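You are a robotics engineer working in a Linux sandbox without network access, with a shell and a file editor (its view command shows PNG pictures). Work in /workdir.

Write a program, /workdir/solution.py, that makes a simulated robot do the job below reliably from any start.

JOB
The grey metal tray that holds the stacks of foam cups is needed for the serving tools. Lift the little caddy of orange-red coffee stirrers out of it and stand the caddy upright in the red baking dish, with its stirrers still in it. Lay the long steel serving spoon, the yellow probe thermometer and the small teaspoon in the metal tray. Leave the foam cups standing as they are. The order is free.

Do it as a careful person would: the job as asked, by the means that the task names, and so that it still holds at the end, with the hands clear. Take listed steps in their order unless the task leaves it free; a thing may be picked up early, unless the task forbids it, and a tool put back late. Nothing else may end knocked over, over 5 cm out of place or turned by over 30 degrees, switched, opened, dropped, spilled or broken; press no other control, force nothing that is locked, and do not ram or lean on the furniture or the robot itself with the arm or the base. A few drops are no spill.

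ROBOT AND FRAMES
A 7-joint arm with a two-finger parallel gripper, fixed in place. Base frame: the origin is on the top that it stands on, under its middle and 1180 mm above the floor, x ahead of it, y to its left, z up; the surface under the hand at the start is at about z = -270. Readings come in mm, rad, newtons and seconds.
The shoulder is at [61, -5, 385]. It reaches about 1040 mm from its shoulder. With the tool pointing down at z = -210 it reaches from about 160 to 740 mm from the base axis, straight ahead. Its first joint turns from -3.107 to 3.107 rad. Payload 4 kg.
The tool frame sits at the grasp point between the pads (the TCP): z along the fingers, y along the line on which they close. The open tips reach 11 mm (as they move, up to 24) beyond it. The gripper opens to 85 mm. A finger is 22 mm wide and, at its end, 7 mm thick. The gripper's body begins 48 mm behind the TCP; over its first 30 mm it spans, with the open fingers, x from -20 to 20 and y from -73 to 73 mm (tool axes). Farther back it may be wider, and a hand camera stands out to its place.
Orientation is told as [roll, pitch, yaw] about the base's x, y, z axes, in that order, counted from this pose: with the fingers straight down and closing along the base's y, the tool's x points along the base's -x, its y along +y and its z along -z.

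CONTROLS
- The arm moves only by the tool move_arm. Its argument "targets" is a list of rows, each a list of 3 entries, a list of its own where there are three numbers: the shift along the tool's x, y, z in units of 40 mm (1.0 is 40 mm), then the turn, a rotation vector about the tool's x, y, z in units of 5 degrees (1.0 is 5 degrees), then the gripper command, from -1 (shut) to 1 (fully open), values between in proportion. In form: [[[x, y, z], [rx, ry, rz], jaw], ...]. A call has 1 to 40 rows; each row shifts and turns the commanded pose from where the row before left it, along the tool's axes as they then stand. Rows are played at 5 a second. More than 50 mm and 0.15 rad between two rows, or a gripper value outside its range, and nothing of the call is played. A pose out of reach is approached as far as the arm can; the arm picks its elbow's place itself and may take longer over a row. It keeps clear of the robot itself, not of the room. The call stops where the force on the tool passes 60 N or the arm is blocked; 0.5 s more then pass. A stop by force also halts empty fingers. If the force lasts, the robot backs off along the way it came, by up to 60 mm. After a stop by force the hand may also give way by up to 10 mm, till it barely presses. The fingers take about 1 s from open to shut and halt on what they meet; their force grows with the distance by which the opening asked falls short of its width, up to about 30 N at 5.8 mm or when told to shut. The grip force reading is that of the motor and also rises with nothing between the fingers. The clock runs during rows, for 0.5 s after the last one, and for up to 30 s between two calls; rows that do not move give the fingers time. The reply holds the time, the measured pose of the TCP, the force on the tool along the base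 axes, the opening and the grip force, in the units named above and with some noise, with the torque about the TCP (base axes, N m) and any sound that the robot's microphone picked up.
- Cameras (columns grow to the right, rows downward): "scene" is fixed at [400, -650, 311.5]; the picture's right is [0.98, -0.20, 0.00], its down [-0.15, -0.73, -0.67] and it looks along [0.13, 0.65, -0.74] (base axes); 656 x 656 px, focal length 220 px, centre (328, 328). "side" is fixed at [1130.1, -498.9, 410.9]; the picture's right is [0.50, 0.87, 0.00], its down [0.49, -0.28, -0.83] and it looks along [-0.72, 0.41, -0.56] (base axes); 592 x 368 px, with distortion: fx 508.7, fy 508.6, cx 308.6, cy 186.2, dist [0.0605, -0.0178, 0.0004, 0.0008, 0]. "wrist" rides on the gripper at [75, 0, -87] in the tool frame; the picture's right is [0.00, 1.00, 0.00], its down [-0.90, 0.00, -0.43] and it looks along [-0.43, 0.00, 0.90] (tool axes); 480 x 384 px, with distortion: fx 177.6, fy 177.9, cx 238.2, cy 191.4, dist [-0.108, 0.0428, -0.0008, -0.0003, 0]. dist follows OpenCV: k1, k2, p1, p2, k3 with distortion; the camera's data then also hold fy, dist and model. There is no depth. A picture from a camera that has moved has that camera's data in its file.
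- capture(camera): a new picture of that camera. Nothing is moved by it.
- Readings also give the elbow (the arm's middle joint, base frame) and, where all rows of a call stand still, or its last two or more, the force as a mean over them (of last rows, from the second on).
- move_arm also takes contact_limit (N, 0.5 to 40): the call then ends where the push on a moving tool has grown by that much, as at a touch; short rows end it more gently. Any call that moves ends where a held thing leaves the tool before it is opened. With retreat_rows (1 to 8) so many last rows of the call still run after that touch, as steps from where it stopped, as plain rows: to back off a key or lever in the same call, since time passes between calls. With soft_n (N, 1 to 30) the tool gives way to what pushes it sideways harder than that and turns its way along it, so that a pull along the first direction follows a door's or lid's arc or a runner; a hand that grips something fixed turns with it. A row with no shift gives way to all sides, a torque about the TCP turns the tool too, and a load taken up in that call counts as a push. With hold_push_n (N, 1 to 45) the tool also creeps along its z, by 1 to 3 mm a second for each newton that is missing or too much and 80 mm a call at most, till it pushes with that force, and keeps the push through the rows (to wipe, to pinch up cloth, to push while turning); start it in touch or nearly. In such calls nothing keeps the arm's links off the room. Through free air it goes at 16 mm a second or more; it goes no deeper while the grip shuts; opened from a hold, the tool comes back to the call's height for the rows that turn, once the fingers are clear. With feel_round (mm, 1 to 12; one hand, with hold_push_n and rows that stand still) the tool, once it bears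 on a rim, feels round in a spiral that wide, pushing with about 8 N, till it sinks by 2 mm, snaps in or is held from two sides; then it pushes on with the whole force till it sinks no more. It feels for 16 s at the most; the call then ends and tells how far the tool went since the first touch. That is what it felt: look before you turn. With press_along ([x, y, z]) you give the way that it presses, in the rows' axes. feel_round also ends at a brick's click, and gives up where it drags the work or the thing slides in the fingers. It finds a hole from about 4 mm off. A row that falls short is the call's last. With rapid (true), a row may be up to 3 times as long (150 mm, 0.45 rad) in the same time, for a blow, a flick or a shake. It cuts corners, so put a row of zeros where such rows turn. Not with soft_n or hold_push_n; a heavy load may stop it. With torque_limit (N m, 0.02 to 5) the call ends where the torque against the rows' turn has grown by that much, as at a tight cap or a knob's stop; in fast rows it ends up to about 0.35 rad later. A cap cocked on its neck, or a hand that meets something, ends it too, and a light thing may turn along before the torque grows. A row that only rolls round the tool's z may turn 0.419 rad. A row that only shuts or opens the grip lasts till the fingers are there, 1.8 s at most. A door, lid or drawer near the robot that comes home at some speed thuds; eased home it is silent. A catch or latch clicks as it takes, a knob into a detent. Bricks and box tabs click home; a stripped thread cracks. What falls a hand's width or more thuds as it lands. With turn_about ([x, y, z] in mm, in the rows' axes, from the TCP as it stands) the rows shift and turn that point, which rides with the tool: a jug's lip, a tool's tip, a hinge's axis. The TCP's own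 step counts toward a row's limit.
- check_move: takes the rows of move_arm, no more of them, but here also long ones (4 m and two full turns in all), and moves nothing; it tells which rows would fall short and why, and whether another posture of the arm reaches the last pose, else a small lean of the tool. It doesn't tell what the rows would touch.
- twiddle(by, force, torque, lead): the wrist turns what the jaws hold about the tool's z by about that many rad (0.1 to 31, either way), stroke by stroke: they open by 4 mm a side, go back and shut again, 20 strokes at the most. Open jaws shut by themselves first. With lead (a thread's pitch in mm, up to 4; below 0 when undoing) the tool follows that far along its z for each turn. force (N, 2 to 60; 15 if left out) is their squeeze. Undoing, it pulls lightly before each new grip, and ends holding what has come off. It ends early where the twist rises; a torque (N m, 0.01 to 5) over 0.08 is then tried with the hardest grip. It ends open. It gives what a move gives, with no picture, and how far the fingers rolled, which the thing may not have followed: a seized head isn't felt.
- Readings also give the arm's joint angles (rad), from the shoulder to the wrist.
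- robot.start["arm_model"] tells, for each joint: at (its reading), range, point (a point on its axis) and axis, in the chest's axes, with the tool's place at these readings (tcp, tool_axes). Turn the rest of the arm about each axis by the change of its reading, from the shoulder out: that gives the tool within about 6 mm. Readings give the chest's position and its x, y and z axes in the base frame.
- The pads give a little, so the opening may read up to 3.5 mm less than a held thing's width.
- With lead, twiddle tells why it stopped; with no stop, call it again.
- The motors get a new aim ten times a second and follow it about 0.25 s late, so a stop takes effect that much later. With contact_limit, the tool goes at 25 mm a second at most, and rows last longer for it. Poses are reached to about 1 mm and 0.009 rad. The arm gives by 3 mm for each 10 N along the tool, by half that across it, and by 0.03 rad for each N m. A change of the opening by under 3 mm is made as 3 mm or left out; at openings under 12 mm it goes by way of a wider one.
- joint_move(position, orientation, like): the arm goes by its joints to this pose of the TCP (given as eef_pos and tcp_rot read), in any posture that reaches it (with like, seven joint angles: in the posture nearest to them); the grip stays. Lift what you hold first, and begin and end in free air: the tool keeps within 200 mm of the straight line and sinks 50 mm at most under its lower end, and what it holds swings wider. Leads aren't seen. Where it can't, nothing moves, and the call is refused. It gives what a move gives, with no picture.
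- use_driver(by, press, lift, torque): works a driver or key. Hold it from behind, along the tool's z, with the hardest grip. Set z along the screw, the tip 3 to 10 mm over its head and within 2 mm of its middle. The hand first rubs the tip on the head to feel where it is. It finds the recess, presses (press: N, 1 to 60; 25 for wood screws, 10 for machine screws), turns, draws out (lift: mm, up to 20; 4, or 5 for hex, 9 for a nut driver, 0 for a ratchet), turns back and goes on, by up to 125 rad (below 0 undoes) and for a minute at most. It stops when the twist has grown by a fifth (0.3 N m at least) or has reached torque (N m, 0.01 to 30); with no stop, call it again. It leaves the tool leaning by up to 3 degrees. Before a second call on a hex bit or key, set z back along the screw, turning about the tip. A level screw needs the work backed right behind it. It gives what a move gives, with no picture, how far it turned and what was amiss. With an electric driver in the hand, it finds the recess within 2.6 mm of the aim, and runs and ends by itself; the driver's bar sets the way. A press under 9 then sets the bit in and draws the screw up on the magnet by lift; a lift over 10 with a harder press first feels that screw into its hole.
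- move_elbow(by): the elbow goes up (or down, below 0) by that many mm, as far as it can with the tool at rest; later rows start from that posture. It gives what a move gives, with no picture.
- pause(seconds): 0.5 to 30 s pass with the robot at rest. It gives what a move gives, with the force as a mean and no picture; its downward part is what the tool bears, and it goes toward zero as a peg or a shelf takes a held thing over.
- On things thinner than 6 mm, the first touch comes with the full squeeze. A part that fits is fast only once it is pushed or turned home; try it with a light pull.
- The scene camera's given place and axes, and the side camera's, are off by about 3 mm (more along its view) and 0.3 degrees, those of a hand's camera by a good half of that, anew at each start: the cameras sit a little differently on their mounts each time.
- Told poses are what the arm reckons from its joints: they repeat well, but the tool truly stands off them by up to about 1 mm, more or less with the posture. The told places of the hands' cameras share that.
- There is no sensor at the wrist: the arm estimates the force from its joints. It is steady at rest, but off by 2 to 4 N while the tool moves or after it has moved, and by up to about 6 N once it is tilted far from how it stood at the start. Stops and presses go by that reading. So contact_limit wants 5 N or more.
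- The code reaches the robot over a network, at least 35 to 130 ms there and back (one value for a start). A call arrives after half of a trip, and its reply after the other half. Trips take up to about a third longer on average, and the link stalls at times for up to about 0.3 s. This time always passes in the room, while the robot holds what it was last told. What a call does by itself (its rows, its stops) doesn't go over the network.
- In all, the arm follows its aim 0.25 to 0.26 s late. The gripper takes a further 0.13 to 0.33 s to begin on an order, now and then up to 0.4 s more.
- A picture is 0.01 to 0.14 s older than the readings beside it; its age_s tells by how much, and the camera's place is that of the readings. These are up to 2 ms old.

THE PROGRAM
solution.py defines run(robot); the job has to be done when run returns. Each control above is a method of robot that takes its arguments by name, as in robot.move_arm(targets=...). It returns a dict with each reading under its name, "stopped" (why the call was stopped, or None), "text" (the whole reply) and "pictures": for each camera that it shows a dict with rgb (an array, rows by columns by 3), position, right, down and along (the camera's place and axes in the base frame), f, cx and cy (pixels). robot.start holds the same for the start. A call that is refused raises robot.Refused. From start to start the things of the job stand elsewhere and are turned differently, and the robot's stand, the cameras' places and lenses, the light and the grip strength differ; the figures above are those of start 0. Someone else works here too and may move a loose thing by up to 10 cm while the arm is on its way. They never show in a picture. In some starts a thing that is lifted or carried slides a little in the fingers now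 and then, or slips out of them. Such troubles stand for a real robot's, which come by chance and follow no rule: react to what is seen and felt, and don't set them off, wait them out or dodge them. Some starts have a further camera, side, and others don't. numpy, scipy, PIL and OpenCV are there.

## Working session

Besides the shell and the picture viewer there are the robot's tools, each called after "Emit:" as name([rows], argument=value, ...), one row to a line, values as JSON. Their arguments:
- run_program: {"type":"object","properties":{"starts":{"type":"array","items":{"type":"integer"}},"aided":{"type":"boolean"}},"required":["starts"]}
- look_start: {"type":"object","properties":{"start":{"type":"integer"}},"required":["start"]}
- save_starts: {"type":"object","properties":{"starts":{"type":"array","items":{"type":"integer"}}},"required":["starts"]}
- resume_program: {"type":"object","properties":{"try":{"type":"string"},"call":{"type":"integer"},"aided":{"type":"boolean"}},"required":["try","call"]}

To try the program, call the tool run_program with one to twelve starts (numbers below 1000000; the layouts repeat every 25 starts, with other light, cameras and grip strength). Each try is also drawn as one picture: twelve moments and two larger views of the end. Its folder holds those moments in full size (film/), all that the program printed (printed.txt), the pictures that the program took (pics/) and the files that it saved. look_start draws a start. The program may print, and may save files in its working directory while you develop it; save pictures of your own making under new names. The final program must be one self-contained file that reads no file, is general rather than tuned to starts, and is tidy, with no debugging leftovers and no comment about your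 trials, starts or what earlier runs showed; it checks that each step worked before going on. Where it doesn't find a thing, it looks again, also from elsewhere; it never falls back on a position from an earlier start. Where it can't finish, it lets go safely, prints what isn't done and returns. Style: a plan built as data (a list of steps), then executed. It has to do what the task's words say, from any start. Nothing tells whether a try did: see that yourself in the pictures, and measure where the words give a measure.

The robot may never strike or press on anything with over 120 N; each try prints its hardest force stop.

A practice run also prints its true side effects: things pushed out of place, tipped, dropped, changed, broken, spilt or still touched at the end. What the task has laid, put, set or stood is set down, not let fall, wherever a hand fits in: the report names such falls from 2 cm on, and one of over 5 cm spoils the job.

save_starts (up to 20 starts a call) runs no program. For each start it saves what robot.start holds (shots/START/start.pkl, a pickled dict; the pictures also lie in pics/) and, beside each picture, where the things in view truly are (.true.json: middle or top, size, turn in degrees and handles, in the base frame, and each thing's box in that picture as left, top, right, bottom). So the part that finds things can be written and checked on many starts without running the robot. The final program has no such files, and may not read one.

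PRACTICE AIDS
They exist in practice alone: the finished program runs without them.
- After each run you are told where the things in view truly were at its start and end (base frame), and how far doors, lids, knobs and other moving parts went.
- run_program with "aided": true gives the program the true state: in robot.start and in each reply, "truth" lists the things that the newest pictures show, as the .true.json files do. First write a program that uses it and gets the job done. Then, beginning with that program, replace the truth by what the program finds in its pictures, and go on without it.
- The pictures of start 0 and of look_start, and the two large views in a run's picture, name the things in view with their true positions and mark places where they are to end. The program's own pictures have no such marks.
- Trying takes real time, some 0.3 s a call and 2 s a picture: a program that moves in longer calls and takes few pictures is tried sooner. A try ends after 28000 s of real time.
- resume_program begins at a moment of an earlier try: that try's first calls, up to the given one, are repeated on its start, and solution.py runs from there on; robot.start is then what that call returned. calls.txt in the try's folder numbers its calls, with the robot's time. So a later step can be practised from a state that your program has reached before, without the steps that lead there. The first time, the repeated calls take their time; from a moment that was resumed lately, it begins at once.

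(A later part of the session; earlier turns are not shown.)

Emit:
run_program(starts=[0], aided=true)

```text
start 0: the program ran to its end; ended at 43 s after 15 calls; force stops 0; side effects: none; picture: runs/009_start0/film.png
truly, at the start (base frame, mm): stirrer caddy middle [390.0, -281.0, -243.0], turned 0.0 degrees; dish top [479.0, 154.0, -265.0], turned -141.0 degrees; serving spoon middle [413.0, 428.0, -259.0], turned -4.0 degrees; galvanised cup tray top [322.0, -320.0, -267.0], turned 0.0 degrees; probe thermometer middle [658.0, -164.0, -260.0], turned 81.0 degrees; teaspoon middle [494.0, -154.0, -263.0], turned -87.0 degrees; probe thermometer on button middle [673.0, -75.0, -242.0], slid to -0.0 (shut 0.0, open 4.0); coffee stirrer middle [414.0, -290.0, -228.0], turned 0.0 degrees; coffee stirrer middle [402.0, -290.0, -228.0], turned 0.0 degrees; coffee stirrer middle [390.0, -290.0, -228.0], turned 0.0 degrees; coffee stirrer middle [378.0, -290.0, -228.0], turned 0.0 degrees; baking dish middle [479.0, 154.0, -241.0], turned -141.0 degrees; coffee stirrer middle [366.0, -290.0, -228.0], turned 0.0 degrees; foam cup middle [323.0, -455.0, -24.0], turned 0.0 degrees
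truly, at the end (base frame, mm): stirrer caddy middle [390.0, -281.0, -243.0], turned 0.0 degrees; dish top [479.0, 154.0, -265.0], turned -141.0 degrees; serving spoon middle [413.0, 428.0, -259.0], turned -4.0 degrees; galvanised cup tray top [322.0, -320.0, -267.0], turned 0.0 degrees; probe thermometer middle [658.0, -164.0, -260.0], turned 81.0 degrees; teaspoon middle [494.0, -154.0, -263.0], turned -87.0 degrees; baking dish middle [479.0, 154.0, -241.0], turned -141.0 degrees; probe thermometer on button middle [673.0, -75.0, -242.0], slid to -0.0 (shut 0.0, open 4.0); coffee stirrer middle [366.0, -290.0, -228.0], turned 0.0 degrees; tea towel drawer middle [526.0, 137.0, -438.0], slid to 0.0 (shut 0.0, open 400.0); coffee stirrer middle [378.0, -290.0, -228.0], turned 0.0 degrees; coffee stirrer middle [390.0, -290.0, -228.0], turned 0.0 degrees; coffee stirrer middle [402.0, -290.0, -228.0], turned 0.0 degrees; coffee stirrer middle [414.0, -290.0, -228.0], turned 0.0 degrees
truly, parts that move: probe thermometer on button slides from 0 (shut) to 4 (open) mm: -0 at the start, -0 to -0 on the way, -0 at the end; tea towel drawer slides from 0 (shut) to 400 (open) mm: 0 at the start, 0 to 0 on the way, 0 at the end
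lin t 5.6 miss [-0.2, -0.8, -0.1, 0.0, -0.0, 0.0] [-0.27, 0.61, -0.17, 1.74, 0.14, 0.79, -0.06] 
lin t 8.1 miss [1.0, 0.9, -1.0, -0.01, -0.0, -0.0] [0.29, 0.59, -0.27, 1.82, 0.22, 0.76, -0.29] 
hop want [0.47, 0.56, -0.0, 1.83, 0.0, 0.74, -0.07] t 9.6 miss [0.1, -0.4, 0.3, 0.0, -0.0, -0.0] [0.46, 0.56, -0.01, 1.83, 0.01, 0.75, -0.08] 
t: 9.6
eef_pos: [450.1, 199.6, 200.3]
tcp_rot: [0.002, 0.0,  ... ce: 0.1
joint angles: [0.461, 0.564, -0.014, 1.831, 0.014, 0.747, -0.082]
elbow: [264.0, 95.0, 741.1]
chest position: [0.0, -0.1, 384.8]
chest axes: [[1.0, 0.0, 0.0], [0.0, 1.0, 0.0], [0.0, 0.0, 1.0]]
hop want [0.62, 0.76, -0.0, 1.73, 0.0, 0.65, 0.18] t 11.3 miss [0.3, 0.7, -0.2, -0.0, -0.0, 0.0] [0.61, 0.76, -0.01, 1.73, 0.01, 0.65, 0.17] 
lin t 13.3 miss [-0.2, -0.6, -0.2, -0.0, -0.0, 0.0] [0.72, 1.15, 0.0, 1.77, -0.01, 0.22, 0.09] 
hop want [0.59, 1.15, -0.1, 1.89, 0.0, -0.02, 0.67] t 15.7 miss [-0.1, 0.0, 0.0, -0.0, -0.0, -0.0] [0.6, 1.15, -0.09, 1.89, 0.27, -0.01, 0.4] 
hop want [0.3, 1.21, -0.32, 1.81, 0.0, 0.14, 1.58] t 19.8 miss [-0.6, -0.3, 0.3, 0.0, 0.0, 0.0] [0.28, 1.22, -0.34, 1.81, 0.08, 0.14, 1.52] 
lin t 21.0 miss [0.7, 0.2, -0.4, -0.0, -0.0, 0.0] [0.3, 1.39, -0.31, 1.7, 0.11, 0.09, 1.52] 
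lin t 22.2 miss [-0.1, 0.0, 0.7, -0.01, 0.0, -0.0] [0.28, 1.22, -0.34, 1.81, 0.1, 0.13, 1.49] 
hop want [0.3, 1.21, -0.32, 1.81, 0.0, 0.14, 1.58] t 23.0 miss [0.1, 0.0, 0.3, 0.0, 0.0, 0.0] [0.28, 1.23, -0.34, 1.8, 0.11, 0.14, 1.49] 
hop want [0.24, 1.26, -0.31, 1.49, 0.0, 0.43, 1.66] t 24.6 miss [-0.3, -0.3, -0.5, 0.0, 0.0, 0.0] [0.23, 1.28, -0.32, 1.48, 0.01, 0.43, 1.66] 
hop want [-0.11, 1.32, -0.28, 1.26, 0.0, 0.71, 2.02] t 26.5 miss [0.0, -0.8, 0.1, 0.0, 0.0, -0.0] [-0.13, 1.33, -0.3, 1.25, 0.04, 0.71, 2.0] 
hop want [0.18, 1.23, -0.0, 1.4, 0.0, 0.5, -1.18] t 36.4 miss [0.0, 0.5, 0.1, -0.0, 0.0, 0.0] [0.19, 1.23, 0.02, 1.4, -0.03, 0.5, -1.16] 
hop want [0.18, 1.23, -0.0, 1.4, 0.0, 0.5, -0.18] t 40.0 miss [0.1, 0.1, 0.0, -0.0, 0.0, -0.0] [0.18, 1.23, -0.0, 1.4, 0.02, 0.5, -0.2] 
hop want [0.35, 1.17, 0.0, 2.29, 0.0, -0.33, -0.35] t 43.2 miss [0.3, 0.5, 0.5, 0.0, 0.0, -0.0] [0.35, 1.17, -0.0, 2.29, -0.02, -0.33, -0.33] 
lin t 43.2 miss [0.3, 0.5, 0.5, 0.0, 0.0, -0.0] [0.35, 1.17, -0.0, 2.29, -0.02, -0.33, -0.33]
```

```bash
cd /workdir/dev; ls -la; cat build.sh mk.sh; wc -l *.py
```

```text
total 228
drwxr-xr-x 2 agent agent  4096 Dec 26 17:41 .
drwxr-xr-x 7 agent agent  4096 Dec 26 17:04 ..
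-rw-r--r-- 1 agent agent  5241 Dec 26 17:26 a_geom.py
-rw-r--r-- 1 agent agent  7069 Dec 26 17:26 b_things.py
-rw-r--r-- 1 agent agent  1327 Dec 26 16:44 base.py
-rwxr-xr-x 1 agent agent   122 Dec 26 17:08 build.sh
-rw-r--r-- 1 agent agent 16671 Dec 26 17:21 c_vision.py
-rw-r--r-- 1 agent agent  1580 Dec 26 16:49 cam.py
-rw-r--r-- 1 agent agent 13746 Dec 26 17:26 d_plan.py
-rw-r--r-- 1 agent agent  1308 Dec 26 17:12 data.py
-rw-r--r-- 1 agent agent  3178 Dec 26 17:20 e_robot.py
-rw-r--r-- 1 agent agent  2069 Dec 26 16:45 explore1.py
-rw-r--r-- 1 agent agent  4085 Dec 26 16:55 explore2.py
-rw-r--r-- 1 agent agent  1947 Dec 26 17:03 explore3.py
-rw-r--r-- 1 agent agent 10718 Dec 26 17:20 f_job.py
-rw-r--r-- 1 agent agent  5178 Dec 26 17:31 harness.py
-rw-r--r-- 1 agent agent   244 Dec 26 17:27 mk.sh
-rw-r--r-- 1 agent agent   609 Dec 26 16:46 mont.py
-rw-r--r-- 1 agent agent  1063 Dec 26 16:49 objview.py
-rw-r--r-- 1 agent agent  3067 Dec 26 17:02 p0.py
-rw-r--r-- 1 agent agent 56623 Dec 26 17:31 sol.py
-rw-r--r-- 1 agent agent  1131 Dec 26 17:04 t1.py
-rw-r--r-- 1 agent agent   736 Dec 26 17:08 t2.py
-rw-r--r-- 1 agent agent   597 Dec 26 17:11 t3.py
-rw-r--r-- 1 agent agent   651 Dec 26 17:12 t4.py
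-rw-r--r-- 1 agent agent   586 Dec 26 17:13 t5.py
-rw-r--r-- 1 agent agent   343 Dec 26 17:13 t6.py
-rw-r--r-- 1 agent agent   660 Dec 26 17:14 t7.py
-rw-r--r-- 1 agent agent   286 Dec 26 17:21 t8.py
-rw-r--r-- 1 agent agent  1596 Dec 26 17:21 t9.py
-rw-r--r-- 1 agent agent   990 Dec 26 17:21 viz.py
-rw-r--r-- 1 agent agent  2246 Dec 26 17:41 x1.py
#!/bin/sh
cd /workdir/dev; cat a_geom.py b_things.py c_vision.py $(ls d_plan.py e_robot.py f_job.py 2>/dev/null) > sol.py
#!/bin/sh
# mk.sh True|False : solution.py = program + dev harness (crutch on/off)
cd /workdir/dev; sh build.sh; (cat sol.py; sed "s/__CRUTCH__/$1/" harness.py) > ../solution.py; python3 -c "import ast;ast.parse(open('../solution.py').read())"
   134 a_geom.py
   134 b_things.py
    27 base.py
   310 c_vision.py
    35 cam.py
   265 d_plan.py
    21 data.py
    78 e_robot.py
    46 explore1.py
    71 explore2.py
    41 explore3.py
   243 f_job.py
    95 harness.py
    12 mont.py
    22 objview.py
    59 p0.py
  1164 sol.py
    22 t1.py
    12 t2.py
    14 t3.py
    17 t4.py
    10 t5.py
     8 t6.py
    13 t7.py
     7 t8.py
    27 t9.py
    17 viz.py
    43 x1.py
  2947 total
```

```bash
cd /workdir/dev; cat a_geom.py b_things.py
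```

```text
"""Move the stirrer caddy from the cup tray into the baking dish and lay three utensils in the tray.

Lengths are in mm and angles in rad. A place is (x, y, yaw) on the counter, in the base frame.
A pose is (x, y, z, heading, lean, roll) of the TCP: heading is the way that the hand's camera side
faces, lean tips the fingers toward that side, and roll tips them along the line on which they close.
"""
import itertools
from dataclasses import dataclass
from functools import lru_cache

import cv2
import numpy as np
from scipy.spatial.transform import Rotation

UP = np.array([0., 0., 1., 0., 0., 0.])


class Trouble(Exception):
    """A step did not go as planned."""


# ---------------------------------------------------------------- geometry

def wrap(angle):
    return (angle + np.pi) % (2 * np.pi) - np.pi


def ramp(value, low, high):
    return np.clip((value - low) / (high - low), 0, 1)


def unit(angle):
    return np.stack([np.cos(angle), np.sin(angle)], -1)


def combos(*ranges):
    return np.array(list(itertools.product(*ranges)), float)


def turned(xy, angle):
    c, s = np.cos(angle), np.sin(angle)
    return np.stack([c * xy[..., 0] - s * xy[..., 1], s * xy[..., 0] + c * xy[..., 1]], -1)


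def placed(place, points, level=0.):
    """Rows (x, y, z, ...) given in a thing's frame, as they lie with the thing at one or many places."""
    place = np.asarray(place, float)[..., None, :]
    out = np.array(np.broadcast_to(points, place.shape[:-2] + points.shape))
    out[..., :2] = turned(points[:, :2], place[..., 2]) + place[..., :2]
    out[..., 2] += level
    return out


def compose(place, inner):
    """The place of something that stands at `inner` in the frame of `place`."""
    place, inner = np.asarray(place, float), np.asarray(inner, float)
    xy = place[..., :2] + turned(inner[..., :2], place[..., 2])
    return np.concatenate([xy, place[..., 2:] + inner[..., 2:]], -1)


def relative(place, xy):
    return turned(xy - place[:2], -place[2])


def tool_axes(pose):
    return Rotation.from_euler("ZYX", pose[..., 3:] * [1, -1, 1]).as_matrix() * [1, -1, -1]


def beads(start, end, radius):
    """Balls (x, y, z, radius) that fill a rod."""
    count = int(np.ceil(np.linalg.norm(np.subtract(end, start)) / (1.2 * radius))) + 1
    return np.column_stack([np.linspace(start, end, count), np.full(count, float(radius))])


def block(x, y, half_x, half_y, top, bottom=-50., corner=0., margin=3., yaw=0.):
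    """An upright obstacle with rounded corners, and the margin to keep from it."""
    return np.array([[x, y, yaw, half_x, half_y, corner, bottom, top, margin]], float)


def walls(half_x, half_y, thick, top):
    return np.vstack([block(s * (half_x - thick / 2), 0, thick / 2, half_y, top, margin=1) for s in (-1, 1)]
                     + [block(0, s * (half_y - thick / 2), half_x, thick / 2, top, margin=1) for s in (-1, 1)])


def blocks_at(place, blocks):
    return np.column_stack([compose(place, blocks[:, :3]), blocks[:, 3:]])


def gap(balls, blocks, level):
    """The least room, beyond the margins, between each set of balls and the blocks."""
    x, y, z, radius = np.moveaxis(balls.astype(np.float32), -1, 0)
    least = np.full(x.shape, 1e4, np.float32)
    for bx, by, yaw, half_x, half_y, corner, bottom, top, margin in blocks.astype(np.float32):
        c, s = np.cos(yaw), np.sin(yaw)
        u = np.abs(c * (x - bx) + s * (y - by)) - (half_x - corner)
        v = np.abs(c * (y - by) - s * (x - bx)) - (half_y - corner)
        flat = np.hypot(np.maximum(u, 0), np.maximum(v, 0)) + np.minimum(np.maximum(u, v), 0) - corner
        high = np.maximum(z - np.float32(level + top), np.float32(level + bottom) - z)
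        room = np.hypot(np.maximum(flat, 0), np.maximum(high, 0)) + np.minimum(np.maximum(flat, high), 0)
        least = np.minimum(least, room - margin)
    return (least - radius).min(-1)


# ---------------------------------------------------------------- the hand

FULL_OPEN = 85.
CAMERA_AT = np.array([75., 0., -87.])


def tip_reach(opening):
    """How far the fingertips reach beyond the TCP; they swing forward as they shut."""
    return np.sqrt(57.15 ** 2 - (opening / 2 - 5) ** 2) - 32.3


@lru_cache(maxsize=None)
def hand_balls(opening):
    tip, half = tip_reach(opening), opening / 2
    parts = [beads((0, -12, -76), (0, 12, -76), 31), beads((0, 0, -110), (0, 0, -310), 42),
             beads((45, 0, -110), (76, 0, -99), 29), beads((60, -24, -149), (60, 24, -149), 27),
             beads((-38, 0, -95), (-38, 0, -112), 26)]
    for side in (-1, 1):
        knuckle = (0, side * (half + 14), tip - 54)
        parts += [beads((x, side * (half + 3.5), tip - 4), (x, side * (half + 5), tip - 36), 5) for x in (-6.5, 6.5)]
        parts += [beads((0, side * (half + 9), tip - 42), knuckle, 13), beads(knuckle, (0, side * 54, -84), 17),
                  beads((0, side * (half + 3), tip - 54), (0, side * 20, -72), 18)]
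    return np.vstack(parts)


def carried(poses, balls):
    """Balls given in the tool's frame, as they lie at each of the poses."""
    centres = poses[:, None, :3] + balls[:, :3] @ tool_axes(poses).transpose(0, 2, 1)
    return np.concatenate([centres, np.broadcast_to(balls[:, 3:], centres.shape[:2] + (1,))], -1)


# ---------------------------------------------------------------- the things

def outline(points, depth=99., side=0, hole=False, closed=True, spacing=6.):
    """Probes (x, y, z, outward x, outward y, depth, side) along a counter-clockwise line.

    depth is how far the thing's colour goes on inside the line. With side 1 a probe counts only where
    the wall under it faces the camera, with -1 only where it does not.
    """
    points = np.column_stack([points, np.broadcast_to(depth, len(points))]).astype(float)
    if closed:
        points = np.vstack([points, points[:1]])
    run = np.r_[0, np.cumsum(np.linalg.norm(np.diff(points[:, :2], axis=0), axis=1))]
    knots = np.linspace(0, run[-1], max(2, round(run[-1] / spacing)) + 1)
    line = np.column_stack([np.interp(knots, run, column) for column in points.T])
    middle, step = (line[1:] + line[:-1]) / 2, np.diff(line[:, :2], axis=0)
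    outward = step[:, ::-1] * [1, -1] / np.linalg.norm(step, axis=1)[:, None] * (-1 if hole else 1)
    return np.column_stack([middle[:, :3], outward, middle[:, 3], np.full(len(middle), side)])


def rounded(half_x, half_y, corner, z, x=0., y=0.):
    quarters = [(1, 1), (-1, 1), (-1, -1), (1, -1)]
    ring = np.vstack([np.multiply(sign, (half_x - corner, half_y - corner))
                      + corner * unit((k + np.linspace(0, 1, 5)) * np.pi / 2) for k, sign in enumerate(quarters)])
    return np.column_stack([ring + (x, y), np.full(len(ring), z)])


def spoon_outline(profile, spacing):
    """The outline of a spoon from rows of (x, half width, height)."""
    profile = np.array(profile, float)
    ring = np.vstack([profile * [1, -1, 1], profile[::-1]])
    return outline(ring, depth=np.abs(ring[:, 1]), spacing=spacing)


@dataclass(frozen=True)
class Grip:
    """Where a thing may be taken, in its own frame."""
    at: tuple          # choices of the spot along its x, the best first
    across: float      # the heading of the hand; half a turn more will also do
    width: float
    opening: float
    tips: float        # height of the fingertips over the thing's foot
    lean: float
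    roll: float


@dataclass(frozen=True, eq=False)
class Thing:
    name: str
    marks: dict        # probes for each shade that shows the thing
    blur: float        # how coarsely it may be looked for
    sure: float        # the least score of a true sighting
    blocks: np.ndarray
    balls: np.ndarray = None
    grips: tuple = ()
    floor: tuple = None  # of a container: half length, half width and height
    rim: float = None

    @property
    def radius(self):
        return max(np.hypot(probes[:, 0], probes[:, 1]).max() for probes in self.marks.values())


CUP_STACKS = [(-84, -145, 357), (1, -135, 291), (86, -135, 209)]

TRAY = Thing(
    "metal tray",
    {"grey": outline(rounded(135, 210, 14, 28), side=-1, spacing=10)},
    blur=12, sure=0.2, floor=(120, 195, 3), rim=30,
    blocks=np.vstack([walls(135, 210, 12, 30), block(0, 220, 52, 12, 51), block(0, -220, 52, 12, 51)]
                     + [block(x, y, 40, 40, top, corner=40, margin=10) for x, y, top in CUP_STACKS]))

DISH = Thing(
    "baking dish",
    {"red": np.vstack([outline(rounded(125, 85, 30, 58), side=-1, spacing=10),
                       outline(rounded(114, 74, 24, 0), side=1, spacing=10)])},
    blur=12, sure=0.4, floor=(100, 62, 5), rim=58,
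    blocks=np.vstack([walls(125, 85, 14, 58), block(137, 0, 13, 33, 56, 42), block(-137, 0, 13, 33, 56, 42)]))

CADDY = Thing(
    "stirrer caddy",
    {"red": outline([(-29, -14, 46), (-29, -31, 72), (29, -31, 72), (29, -14, 46)], closed=False, spacing=4),
     "steel": np.vstack([outline([(33, -16, 45), (33, 16, 45), (-33, 16, 45), (-33, -16, 45)], depth=1.2,
                                 closed=False, hole=True, spacing=4),
                         outline([(35, -18, 45), (35, 18, 45), (-35, 18, 45), (-35, -18, 45)], depth=1.2,
                                 closed=False, side=-1, spacing=4)])},
    blur=5, sure=0.25, blocks=np.vstack([block(0, 0, 35, 18, 46), block(0, -23, 30, 10, 74, margin=0)]),
    balls=np.vstack([beads((-26, y, z), (26, y, z), 11) for y, z in [(-9, 11), (9, 11), (9, 36), (-9, 36), (-24, 62)]]),
    grips=(Grip((0,), np.pi / 2, 70, FULL_OPEN, 22, 0.6, 0), Grip((0,), 0, 36, FULL_OPEN, 25, 0.6, 0)))

SERVING_SPOON = Thing(
    "serving spoon",
    {"busy": spoon_outline([(-134, 4, 3), (-128, 8, 3), (-80, 7.5, 5), (0, 5.5, 14), (50, 5, 20), (58, 14, 20),
                            (70, 24, 20), (88, 28.5, 19), (106, 26, 18), (122, 17, 17), (134, 3, 16)], 6)},
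    blur=7, sure=0.3, blocks=np.vstack([block(-41, 0, 93, 8, 21), block(93, 0, 41, 29, 22, corner=24)]),
    balls=np.vstack([beads((-127, 0, 7), (50, 0, 14), 8), beads((64, 0, 12), (123, 0, 12), 12)]
                    + [beads((78, y, 12), (106, y, 12), 12) for y in (-16, 16)]),
    grips=(Grip((15, -10, -35), 0, 11, 38, 1, 0.9, 0.26),))

THERMOMETER = Thing(
    "probe thermometer",
    {"yellow": np.vstack([outline(rounded(50, 19, 6, 19, 60), depth=5, side=-1, spacing=5),
                          outline(rounded(50, 19, 6, 1, 60), depth=5, side=1, spacing=5),
                          outline(rounded(22.5, 10, 1, 20, 50.5), depth=4, hole=True, spacing=5),
                          outline(rounded(8, 8, 8, 26, 90), depth=4, hole=True, spacing=3)])},
    blur=6, sure=0.3,
    blocks=np.vstack([block(60, 0, 50, 19, 20), block(90, 0, 9, 9, 33, corner=9, margin=6), block(-50, 0, 60, 2, 12)]),
    balls=np.vstack([beads((-106, 0, 10), (10, 0, 10), 5), beads((90, 0, 24), (90, 0, 24), 9)]
                    + [beads((19, y, 10), (101, y, 10), 10) for y in (-10, 10)]),
    grips=(Grip((48, 30), 0, 38, 62, 1.5, 0.9, 0.2),))

TEASPOON = Thing(
    "teaspoon",
    {"busy": spoon_outline([(-70, 2.5, 2), (-66, 4.5, 2), (-40, 4.2, 3), (0, 3.2, 9), (21, 2.8, 13), (26, 7, 13),
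                            (33, 12.5, 13), (44, 14.5, 12), (55, 13, 11), (64, 8, 11), (70, 2, 10)], 3.5)},
    blur=5, sure=0.3, blocks=np.vstack([block(-24, 0, 46, 5, 14), block(46, 0, 24, 15, 14, corner=12)]),
    balls=np.vstack([beads((-66, 0, 5), (22, 0, 9), 5), beads((36, 0, 12), (58, 0, 12), 13)]),
    grips=(Grip((0, -12), 0, 6.4, 30, 1, 0.9, 0.22),))

WOODEN_SPOON = Thing(
    "wooden spoon",
    {"brown": spoon_outline([(-149, 5, 7), (66, 5.5, 7), (76, 14, 7), (92, 20, 7), (109, 22, 7), (126, 20, 7),
                             (141, 13, 7), (149, 3, 7)], 8)},
    blur=8, sure=0.4, blocks=np.vstack([block(-40, 0, 109, 6, 14), block(109, 0, 40, 22, 14, corner=20)]))

UTENSILS = (SERVING_SPOON, THERMOMETER, TEASPOON)

COUNTER_DEPTH = 572.   # from the foot of the bar's wall to the front edge
STRIP_HEIGHT = 160.    # of the wooden strip on that wall
BAR = np.vstack([block(-200, 0, 200, 4000, 272, margin=6), block(-188, 0, 200, 4000, 272, 140),
                 block(-210, 0, 200, 4000, 475, margin=6)])
STAND = np.vstack([block(4, 0, 116, 178, 105, 45), block(0, 0, 100, 100, 50, corner=100),
                   block(-60, 135, 35, 35, 1200, corner=35), block(60, 0, 50, 50, 330, corner=50)])
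```

```bash
cd /workdir/dev; cat c_vision.py
```

```text
# ---------------------------------------------------------------- pictures

class View:
    """A picture, balanced to the white of the tiles, with its camera."""

    def __init__(self, picture, hiding=None):
        self.place = np.array(picture["position"], float)
        self.axes = np.array([picture[key] for key in ("right", "down", "along")], float)
        self.lens = np.array([[picture["f"], 0, picture["cx"]], [0, picture.get("fy", picture["f"]), picture["cy"]],
                              [0, 0, 1]], float)
        self.dist = np.array(picture.get("dist", np.zeros(5)), float)
        rgb = np.asarray(picture["rgb"], np.float32)
        self.free = np.ones(rgb.shape[:2], np.float32) if hiding is None else self.not_hidden(rgb.shape, hiding)
        pixels = rgb[self.free > 0]
        whiteness = pixels.min(1)
        low, high = np.percentile(whiteness, [70, 92])
        self.rgb = rgb / np.maximum(np.median(pixels[(whiteness >= low) & (whiteness <= high)], 0), 1)

    def not_hidden(self, shape, balls):
        pixels = np.stack(np.meshgrid(np.arange(1., shape[1], 3), np.arange(1., shape[0], 3)), -1)
        flat = cv2.undistortPoints(pixels.reshape(-1, 1, 2), self.lens, self.dist).reshape(-1, 2)
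        rays = np.column_stack([flat, np.ones(len(flat))])
        rays /= np.linalg.norm(rays, axis=1)[:, None]
        centres = (balls[:, :3] - self.place) @ self.axes.T
        tangent = (centres ** 2).sum(1) - (balls[:, 3] + 2) ** 2
        apart = tangent > 30 ** 2
        hidden = (rays @ centres[apart].T > np.sqrt(tangent[apart])).any(1).reshape(pixels.shape[:2])
        return 1 - cv2.resize(hidden.astype(np.float32), shape[1::-1], interpolation=cv2.INTER_NEAREST)

    def sample(self, points):
        """The colours seen at a 2-D array of points, and which of the points are in view."""
        seen = ((points - self.place) @ self.axes.T).astype(np.float32)
        depth = np.maximum(seen[..., 2], 1e-3)
        x, y = np.clip(seen[..., 0] / depth, -3, 3), np.clip(seen[..., 1] / depth, -3, 3)
        r2 = x * x + y * y
        k1, k2, p1, p2, k3 = self.dist
        scale = 1 + r2 * (k1 + r2 * (k2 + r2 * k3))
        u = (x * scale + 2 * p1 * x * y + p2 * (r2 + 2 * x * x)) * self.lens[0, 0] + self.lens[0, 2]
        v = (y * scale + p1 * (r2 + 2 * y * y) + 2 * p2 * x * y) * self.lens[1, 1] + self.lens[1, 2]
        u, v = np.where((r2 < 4.6) & (depth > 1), u, -9).astype(np.float32), v.astype(np.float32)
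        return (cv2.remap(self.rgb, u, v, cv2.INTER_LINEAR, borderMode=cv2.BORDER_REPLICATE),
                cv2.remap(self.free, u, v, cv2.INTER_LINEAR) > 0.99)


class Patch:
    """A level rectangle onto which pictures are laid, as if seen from straight above."""

    def __init__(self, place, half, cell, z):
        self.place, self.cell, self.z = np.array(place, float), cell, z
        self.middle = np.round(np.broadcast_to(half, 2) / cell).astype(int)
        spots = np.stack(np.meshgrid(*[np.arange(-n, n + 1) * cell for n in self.middle]), -1)
        self.points = np.dstack([turned(spots, place[2]) + place[:2], np.full(spots.shape[:2], z)])

    def cells(self, points, eye=None):
        """Where points fall on the patch, seen from above or from an eye."""
        xy = points[..., :2]
        if eye is not None:
            xy = eye[:2] + (xy - eye[:2]) * ((eye[2] - self.z) / np.maximum(eye[2] - points[..., 2:3], 5))
        return (relative(self.place, xy) / self.cell + self.middle).astype(np.float32)

    def covered(self, blocks, level, eye=None):
        """The cells that the blocks cover or hide from the eye."""
        mask = np.zeros(self.points.shape[:2], np.uint8)
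        for x, y, yaw, half_x, half_y, corner, bottom, top, _ in blocks:
            ring = np.vstack([rounded(half_x, half_y, corner, z) for z in (max(bottom, 0), top)])
            corners = np.clip(self.cells(placed((x, y, yaw), ring, level), eye), -3e4, 3e4)
            cv2.fillConvexPoly(mask, cv2.convexHull(corners.astype(np.int32)), 1)
        return mask > 0


def shade(kind, rgb, seen, cell):
    """How well the colours on a patch fit a kind of surface, from 0 to 1."""
    red, green, blue = np.moveaxis(rgb, -1, 0)
    bright = rgb.max(-1) + 0.04
    if kind == "red":
        return ramp((red - green - np.abs(green - blue)) / bright, 0.2, 0.42)
    if kind == "yellow":
        return ramp((green - blue - np.abs(red - green)) / bright, 0.15, 0.38)
    if kind == "brown":
        return ramp((red - blue) / bright, 0.2, 0.38) * ramp((green - blue) / bright, 0.04, 0.1)
    if kind == "grey":
        return ramp(-np.log(bright), -0.2, 1.3) * ramp(red - blue, 0.2, 0.12)
    if kind == "steel":
        return ramp(rgb.min(-1), 0.25, 0.95)
    dark = (ramp(-np.log(bright), -0.5, 2.05) * 255).astype(np.uint8)
    dark[~seen] = np.median(dark[seen])
    ground = cv2.medianBlur(dark, 2 * int(40 / cell) + 1)
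    return ramp(cv2.absdiff(dark, ground).astype(np.float32), 4, 50)


def merged(layers):
    """The weighted mean of (values, weights) layers, and the sum of the weights."""
    weight = sum(weights for _, weights in layers)
    return sum(values * weights for values, weights in layers) / (weight + 1e-6), weight


def overlaid(views, patch, kind):
    samples = [view.sample(patch.points) for view in views]
    return [(shade(kind, rgb, seen, patch.cell), seen.astype(np.float32)) for rgb, seen in samples]


class Scene:
    """What is known of the counter and the things on it."""

    def __init__(self):
        self.level = None       # height of the counter
        self.doubt = 9.         # how far that may be off
        self.counter = None     # its frame: at the foot of the wall, with x toward the front edge
        self.places = {}

    def obstacles(self, *without):
        stand = STAND + [0, 0, 0, 0, 0, 0, -self.level, -self.level, 0]
        things = [blocks_at(place, thing.blocks) for thing, place in self.places.items() if thing not in without]
        return np.vstack([blocks_at(self.counter, BAR), stand] + things)

    def on_counter(self, xy, inset=0.):
        across = relative(self.counter, xy)[..., 0]
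        return (across > inset) & (across < COUNTER_DEPTH - inset)

    def container_at(self, points):
        for container, place in self.places.items():
            if container.floor and (np.abs(relative(place, points[..., :2])) < np.add(container.floor[:2], 6)).all():
                return container
        return None

    def container_of(self, thing):
        return self.container_at(placed(self.places[thing], thing.balls))

    def foot(self, thing, place=None):
        """The height on which a thing stands, at its own place or another."""
        container = None if thing.floor else self.container_at(self.places[thing] if place is None else place)
        return self.level + (container.floor[2] if container else 0)

    def touched(self, rise):
        """Take note that the counter was felt so much higher than thought."""
        self.level, self.doubt = self.level + rise, 4.
        return rise

    def find_level(self, views, around):
        """The counter's height: that at which the views agree on a red patch of the dish's size."""
        best = (0., None)
        for z in around[2] - np.arange(200., 950., 15.):
            patch = Patch((*around[:2], 0), 900, 12, z)
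            mean, seen = merged(overlaid(views, patch, "red"))
            red = (mean * seen / (seen + 1)) ** 2
            blob = cv2.GaussianBlur(red, (0, 0), 4) - cv2.GaussianBlur(red, (0, 0), 8)
            if blob.max() > best[0]:
                best = (blob.max(), patch.points.reshape(-1, 3)[blob.argmax()])
        if best[1] is None:
            return False
        self.level = best[1][2] - 35
        self.places[DISH] = self.find(DISH, views, best[1][:2], 80)[0]
        return self.settle_level(views)

    def settle_level(self, views):
        self.places[DISH], score, rise = self.fit(DISH, views, self.places[DISH], with_height=True)
        self.level += rise
        return score > DISH.sure

    def find_counter(self, views):
        """The counter's frame, from its front edge over the brown floor and the strip on its wall."""
        centre = self.places[DISH][:2]
        top, strip = (Patch((*centre, 0), 800, 5, self.level + z) for z in (0, STRIP_HEIGHT))
        spots = (top.points[..., :2] - centre).reshape(-1, 2)
        layers = overlaid(views, top, "brown")
        maps = ((np.max([values * seen for values, seen in layers], 0) + merged(layers)[0]) / 2,
                merged(overlaid(views, strip, "brown"))[0])
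        depth = round(COUNTER_DEPTH / 2)

        def best_offset(yaw):
            bins = np.round(spots @ unit(yaw) / 2).astype(int) + 600
            floor, wood = (np.r_[0, np.cumsum(np.bincount(bins, values.ravel(), 1200))] for values in maps)
            wall = np.arange(600 - depth, 600)

            def band(sums, start, end):
                return (sums[wall + end] - sums[wall + start]) / (end - start)

            score = (band(floor, depth, depth + 8) - band(floor, depth - 8, depth) + band(floor, depth, depth + 40)
                     - band(floor, 20, depth) - band(floor, -40, 0)
                     + band(wood, 0, 10) - (band(wood, -25, -10) + band(wood, 20, 35)) / 2)
            return score.max(), yaw, (wall[score.argmax()] - 600.5) * 2

        _, yaw, _ = max(best_offset(yaw) for yaw in np.radians(np.arange(0, 360, 2)))
        _, yaw, offset = max(best_offset(yaw + turn) for turn in np.radians(np.arange(-2, 2.1, 0.2)))
        self.counter = np.r_[unit(yaw) * (offset + centre @ unit(yaw)), wrap(yaw)]

    def search(self, thing, views):
        """Look for a thing all over the counter."""
        along = relative(self.counter, self.places[DISH][:2])[1]
        middle = compose(self.counter, (COUNTER_DEPTH / 2, along, 0))
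        place, score = self.find(thing, views, middle[:2], (COUNTER_DEPTH / 2, 900))
        self.places.pop(thing, None)
        if score > thing.sure:
            self.places[thing] = place
        return score > thing.sure

    def update(self, thing, views):
        """Look for a thing near its last place."""
        place, score = self.find(thing, views, self.places[thing][:2], 130)
        if score > thing.sure:
            self.places[thing] = place
        return score > thing.sure

    def confirm(self, thing, views, within, keep=False):
        """Whether a thing still is where it was; unless that place is to be kept, it is made more exact."""
        before = self.places[thing]
        place, score, _ = self.fit(thing, views, before)
        moved = np.hypot(*(place - before)[:2]) + abs(wrap(place[2] - before[2])) * thing.radius / 2
        if score < thing.sure or moved > within:
            return False
        if not keep:
            self.places[thing] = place
        return True

    def layers(self, thing, views, patch, place=None):
        """For each view of the patch: the view, the thing's shades, and the weight of each cell."""
        if self.counter is not None:
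            hiding = self.obstacles(thing)
            if thing not in UTENSILS:
                hiding = np.vstack([hiding] + ([] if place is None else [blocks_at(place, thing.blocks)]))
                hiding = hiding[hiding[:, 7] > 100]
        out = []
        for view in views:
            rgb, seen = view.sample(patch.points)
            if self.counter is not None:
                seen &= self.on_counter(patch.points[..., :2], -8)
                seen &= ~patch.covered(hiding, self.level, view.place)
            if seen.any():
                way = view.place - patch.points
                weight = seen * (300 ** 2 * way[..., 2] / np.linalg.norm(way, axis=-1) ** 3).astype(np.float32)
                out.append((view, {kind: shade(kind, rgb, seen, patch.cell) for kind in thing.marks}, weight))
        return out

    def find(self, thing, views, around, half):
        """The best place for a thing within a square, and its score."""
        cell = thing.blur / 2.5
        height = np.mean([probes[:, 2].mean() for probes in thing.marks.values()])
        patch = Patch((*around, 0 if self.counter is None else self.counter[2]), np.add(half, thing.radius), cell,
                      self.level + height)
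        layers = self.layers(thing, views, patch)
        if not layers:
            return np.r_[around, 0], 0.
        maps = {kind: merged([(shades[kind], weight) for _, shades, weight in layers])[0] for kind in thing.marks}
        size = int(thing.radius / cell) + 6
        peaks = []
        for yaw in np.linspace(-np.pi, np.pi, int(np.clip(8 * thing.radius / thing.blur, 48, 120)), endpoint=False):
            match = 0
            for kind, probes in thing.marks.items():
                stencil = np.zeros((2 * size + 1, 2 * size + 1), np.float32)
                for points, sign in zip(probe_pairs(probes, thing.blur), (1, -1)):
                    column, row = np.round(turned(points[:, :2], yaw) / cell + size).astype(int).T
                    np.add.at(stencil, (row, column), sign)
                match = match + cv2.filter2D(maps[kind].astype(np.float32), -1, cv2.GaussianBlur(stencil, (0, 0), 1))
            for _ in range(2):
                _, score, _, (column, row) = cv2.minMaxLoc(match)
                peaks.append((score, np.r_[patch.points[row, column, :2], patch.place[2] + yaw]))
                cv2.circle(match, (column, row), size, 0, -1)
        guesses = []
        for _, place in sorted(peaks, key=lambda peak: -peak[0]):
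            if all(np.hypot(*(place - other)[:2]) > 4 * thing.blur or abs(wrap(place[2] - other[2])) > 0.4
                   for other in guesses) and len(guesses) < 6:
                guesses.append(place)
        return max((self.fit(thing, views, place)[:2] for place in guesses), key=lambda found: found[1])

    def fit(self, thing, views, place, foot=None, with_height=False):
        """Settle a thing's outline into the views: its place, its score, and how much higher it stands."""
        yaw = 0 if self.counter is None else self.counter[2]
        foot = self.foot(thing, place) if foot is None else foot
        patch = Patch((*place[:2], yaw), thing.radius + 60, thing.blur / 5, foot + 10)
        layers = self.layers(thing, views, patch, place)
        state, score = np.r_[place, foot], 0.
        moves = combos(*[(-1, 0, 1)] * 3, (-1, 0, 1) if with_height else (0,)) * [1, 1, 1 / thing.radius, 1]
        for reach, step in thing.blur * np.array([(1.5, 1), (1, 0.5), (0.6, 0.25), (0.6, 0.1)]):
            for _ in range(6):
                tries = state + moves * step
                scores = self.scores(thing, layers, patch, tries, reach)
                if scores.max() <= scores[len(moves) // 2]:
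                    break
                state = tries[scores.argmax()]
            score = scores.max()
        return np.r_[state[:2], wrap(state[2])], float(score), state[3] - foot

    def scores(self, thing, layers, patch, states, reach):
        """For states (x, y, yaw, foot): the mean contrast across the thing's outline."""
        total, count, most = np.zeros(len(states)), np.zeros(len(states)), 0.
        for kind, probes in thing.marks.items():
            pairs = [placed(states[:, :3], points, states[:, 3:]) for points in probe_pairs(probes, reach)]
            outward = np.tile(turned(probes[:, 3:5], states[0, 2]), (2, 1))
            for view, shades, weights in layers:
                inner, outer = (patch.cells(points, view.place) for points in pairs)
                way = view.place - pairs[0][0]
                facing = np.sign((way[:, :2] * outward).sum(1) - 0.2 * way[:, 2])
                weight = np.minimum(*[cv2.remap(weights, at, None, cv2.INTER_NEAREST) for at in (inner, outer)])
                weight = weight * (facing * np.tile(probes[:, 6], 2) >= 0)
                contrast = np.subtract(*[cv2.remap(shades[kind], at, None, cv2.INTER_LINEAR) for at in (inner, outer)])
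                total += (weight * contrast).sum(1)
                count += weight.sum(1)
                most = max(most, weight.max())
        needed = most * sum(len(probes) for probes in thing.marks.values())
        return total / np.maximum(count, max(needed, 1e-6))


def probe_pairs(probes, reach):
    """Points just inside and just outside an outline, at half of the reach and at all of it."""
    outward = np.column_stack([probes[:, 3:5], np.zeros(len(probes))])
    inner = [probes[:, :3] - outward * np.minimum(reach * part, probes[:, 5:6]) for part in (0.5, 1)]
    outer = [probes[:, :3] + outward * reach * part for part in (0.5, 1)]
    return np.vstack(inner), np.vstack(outer)
```

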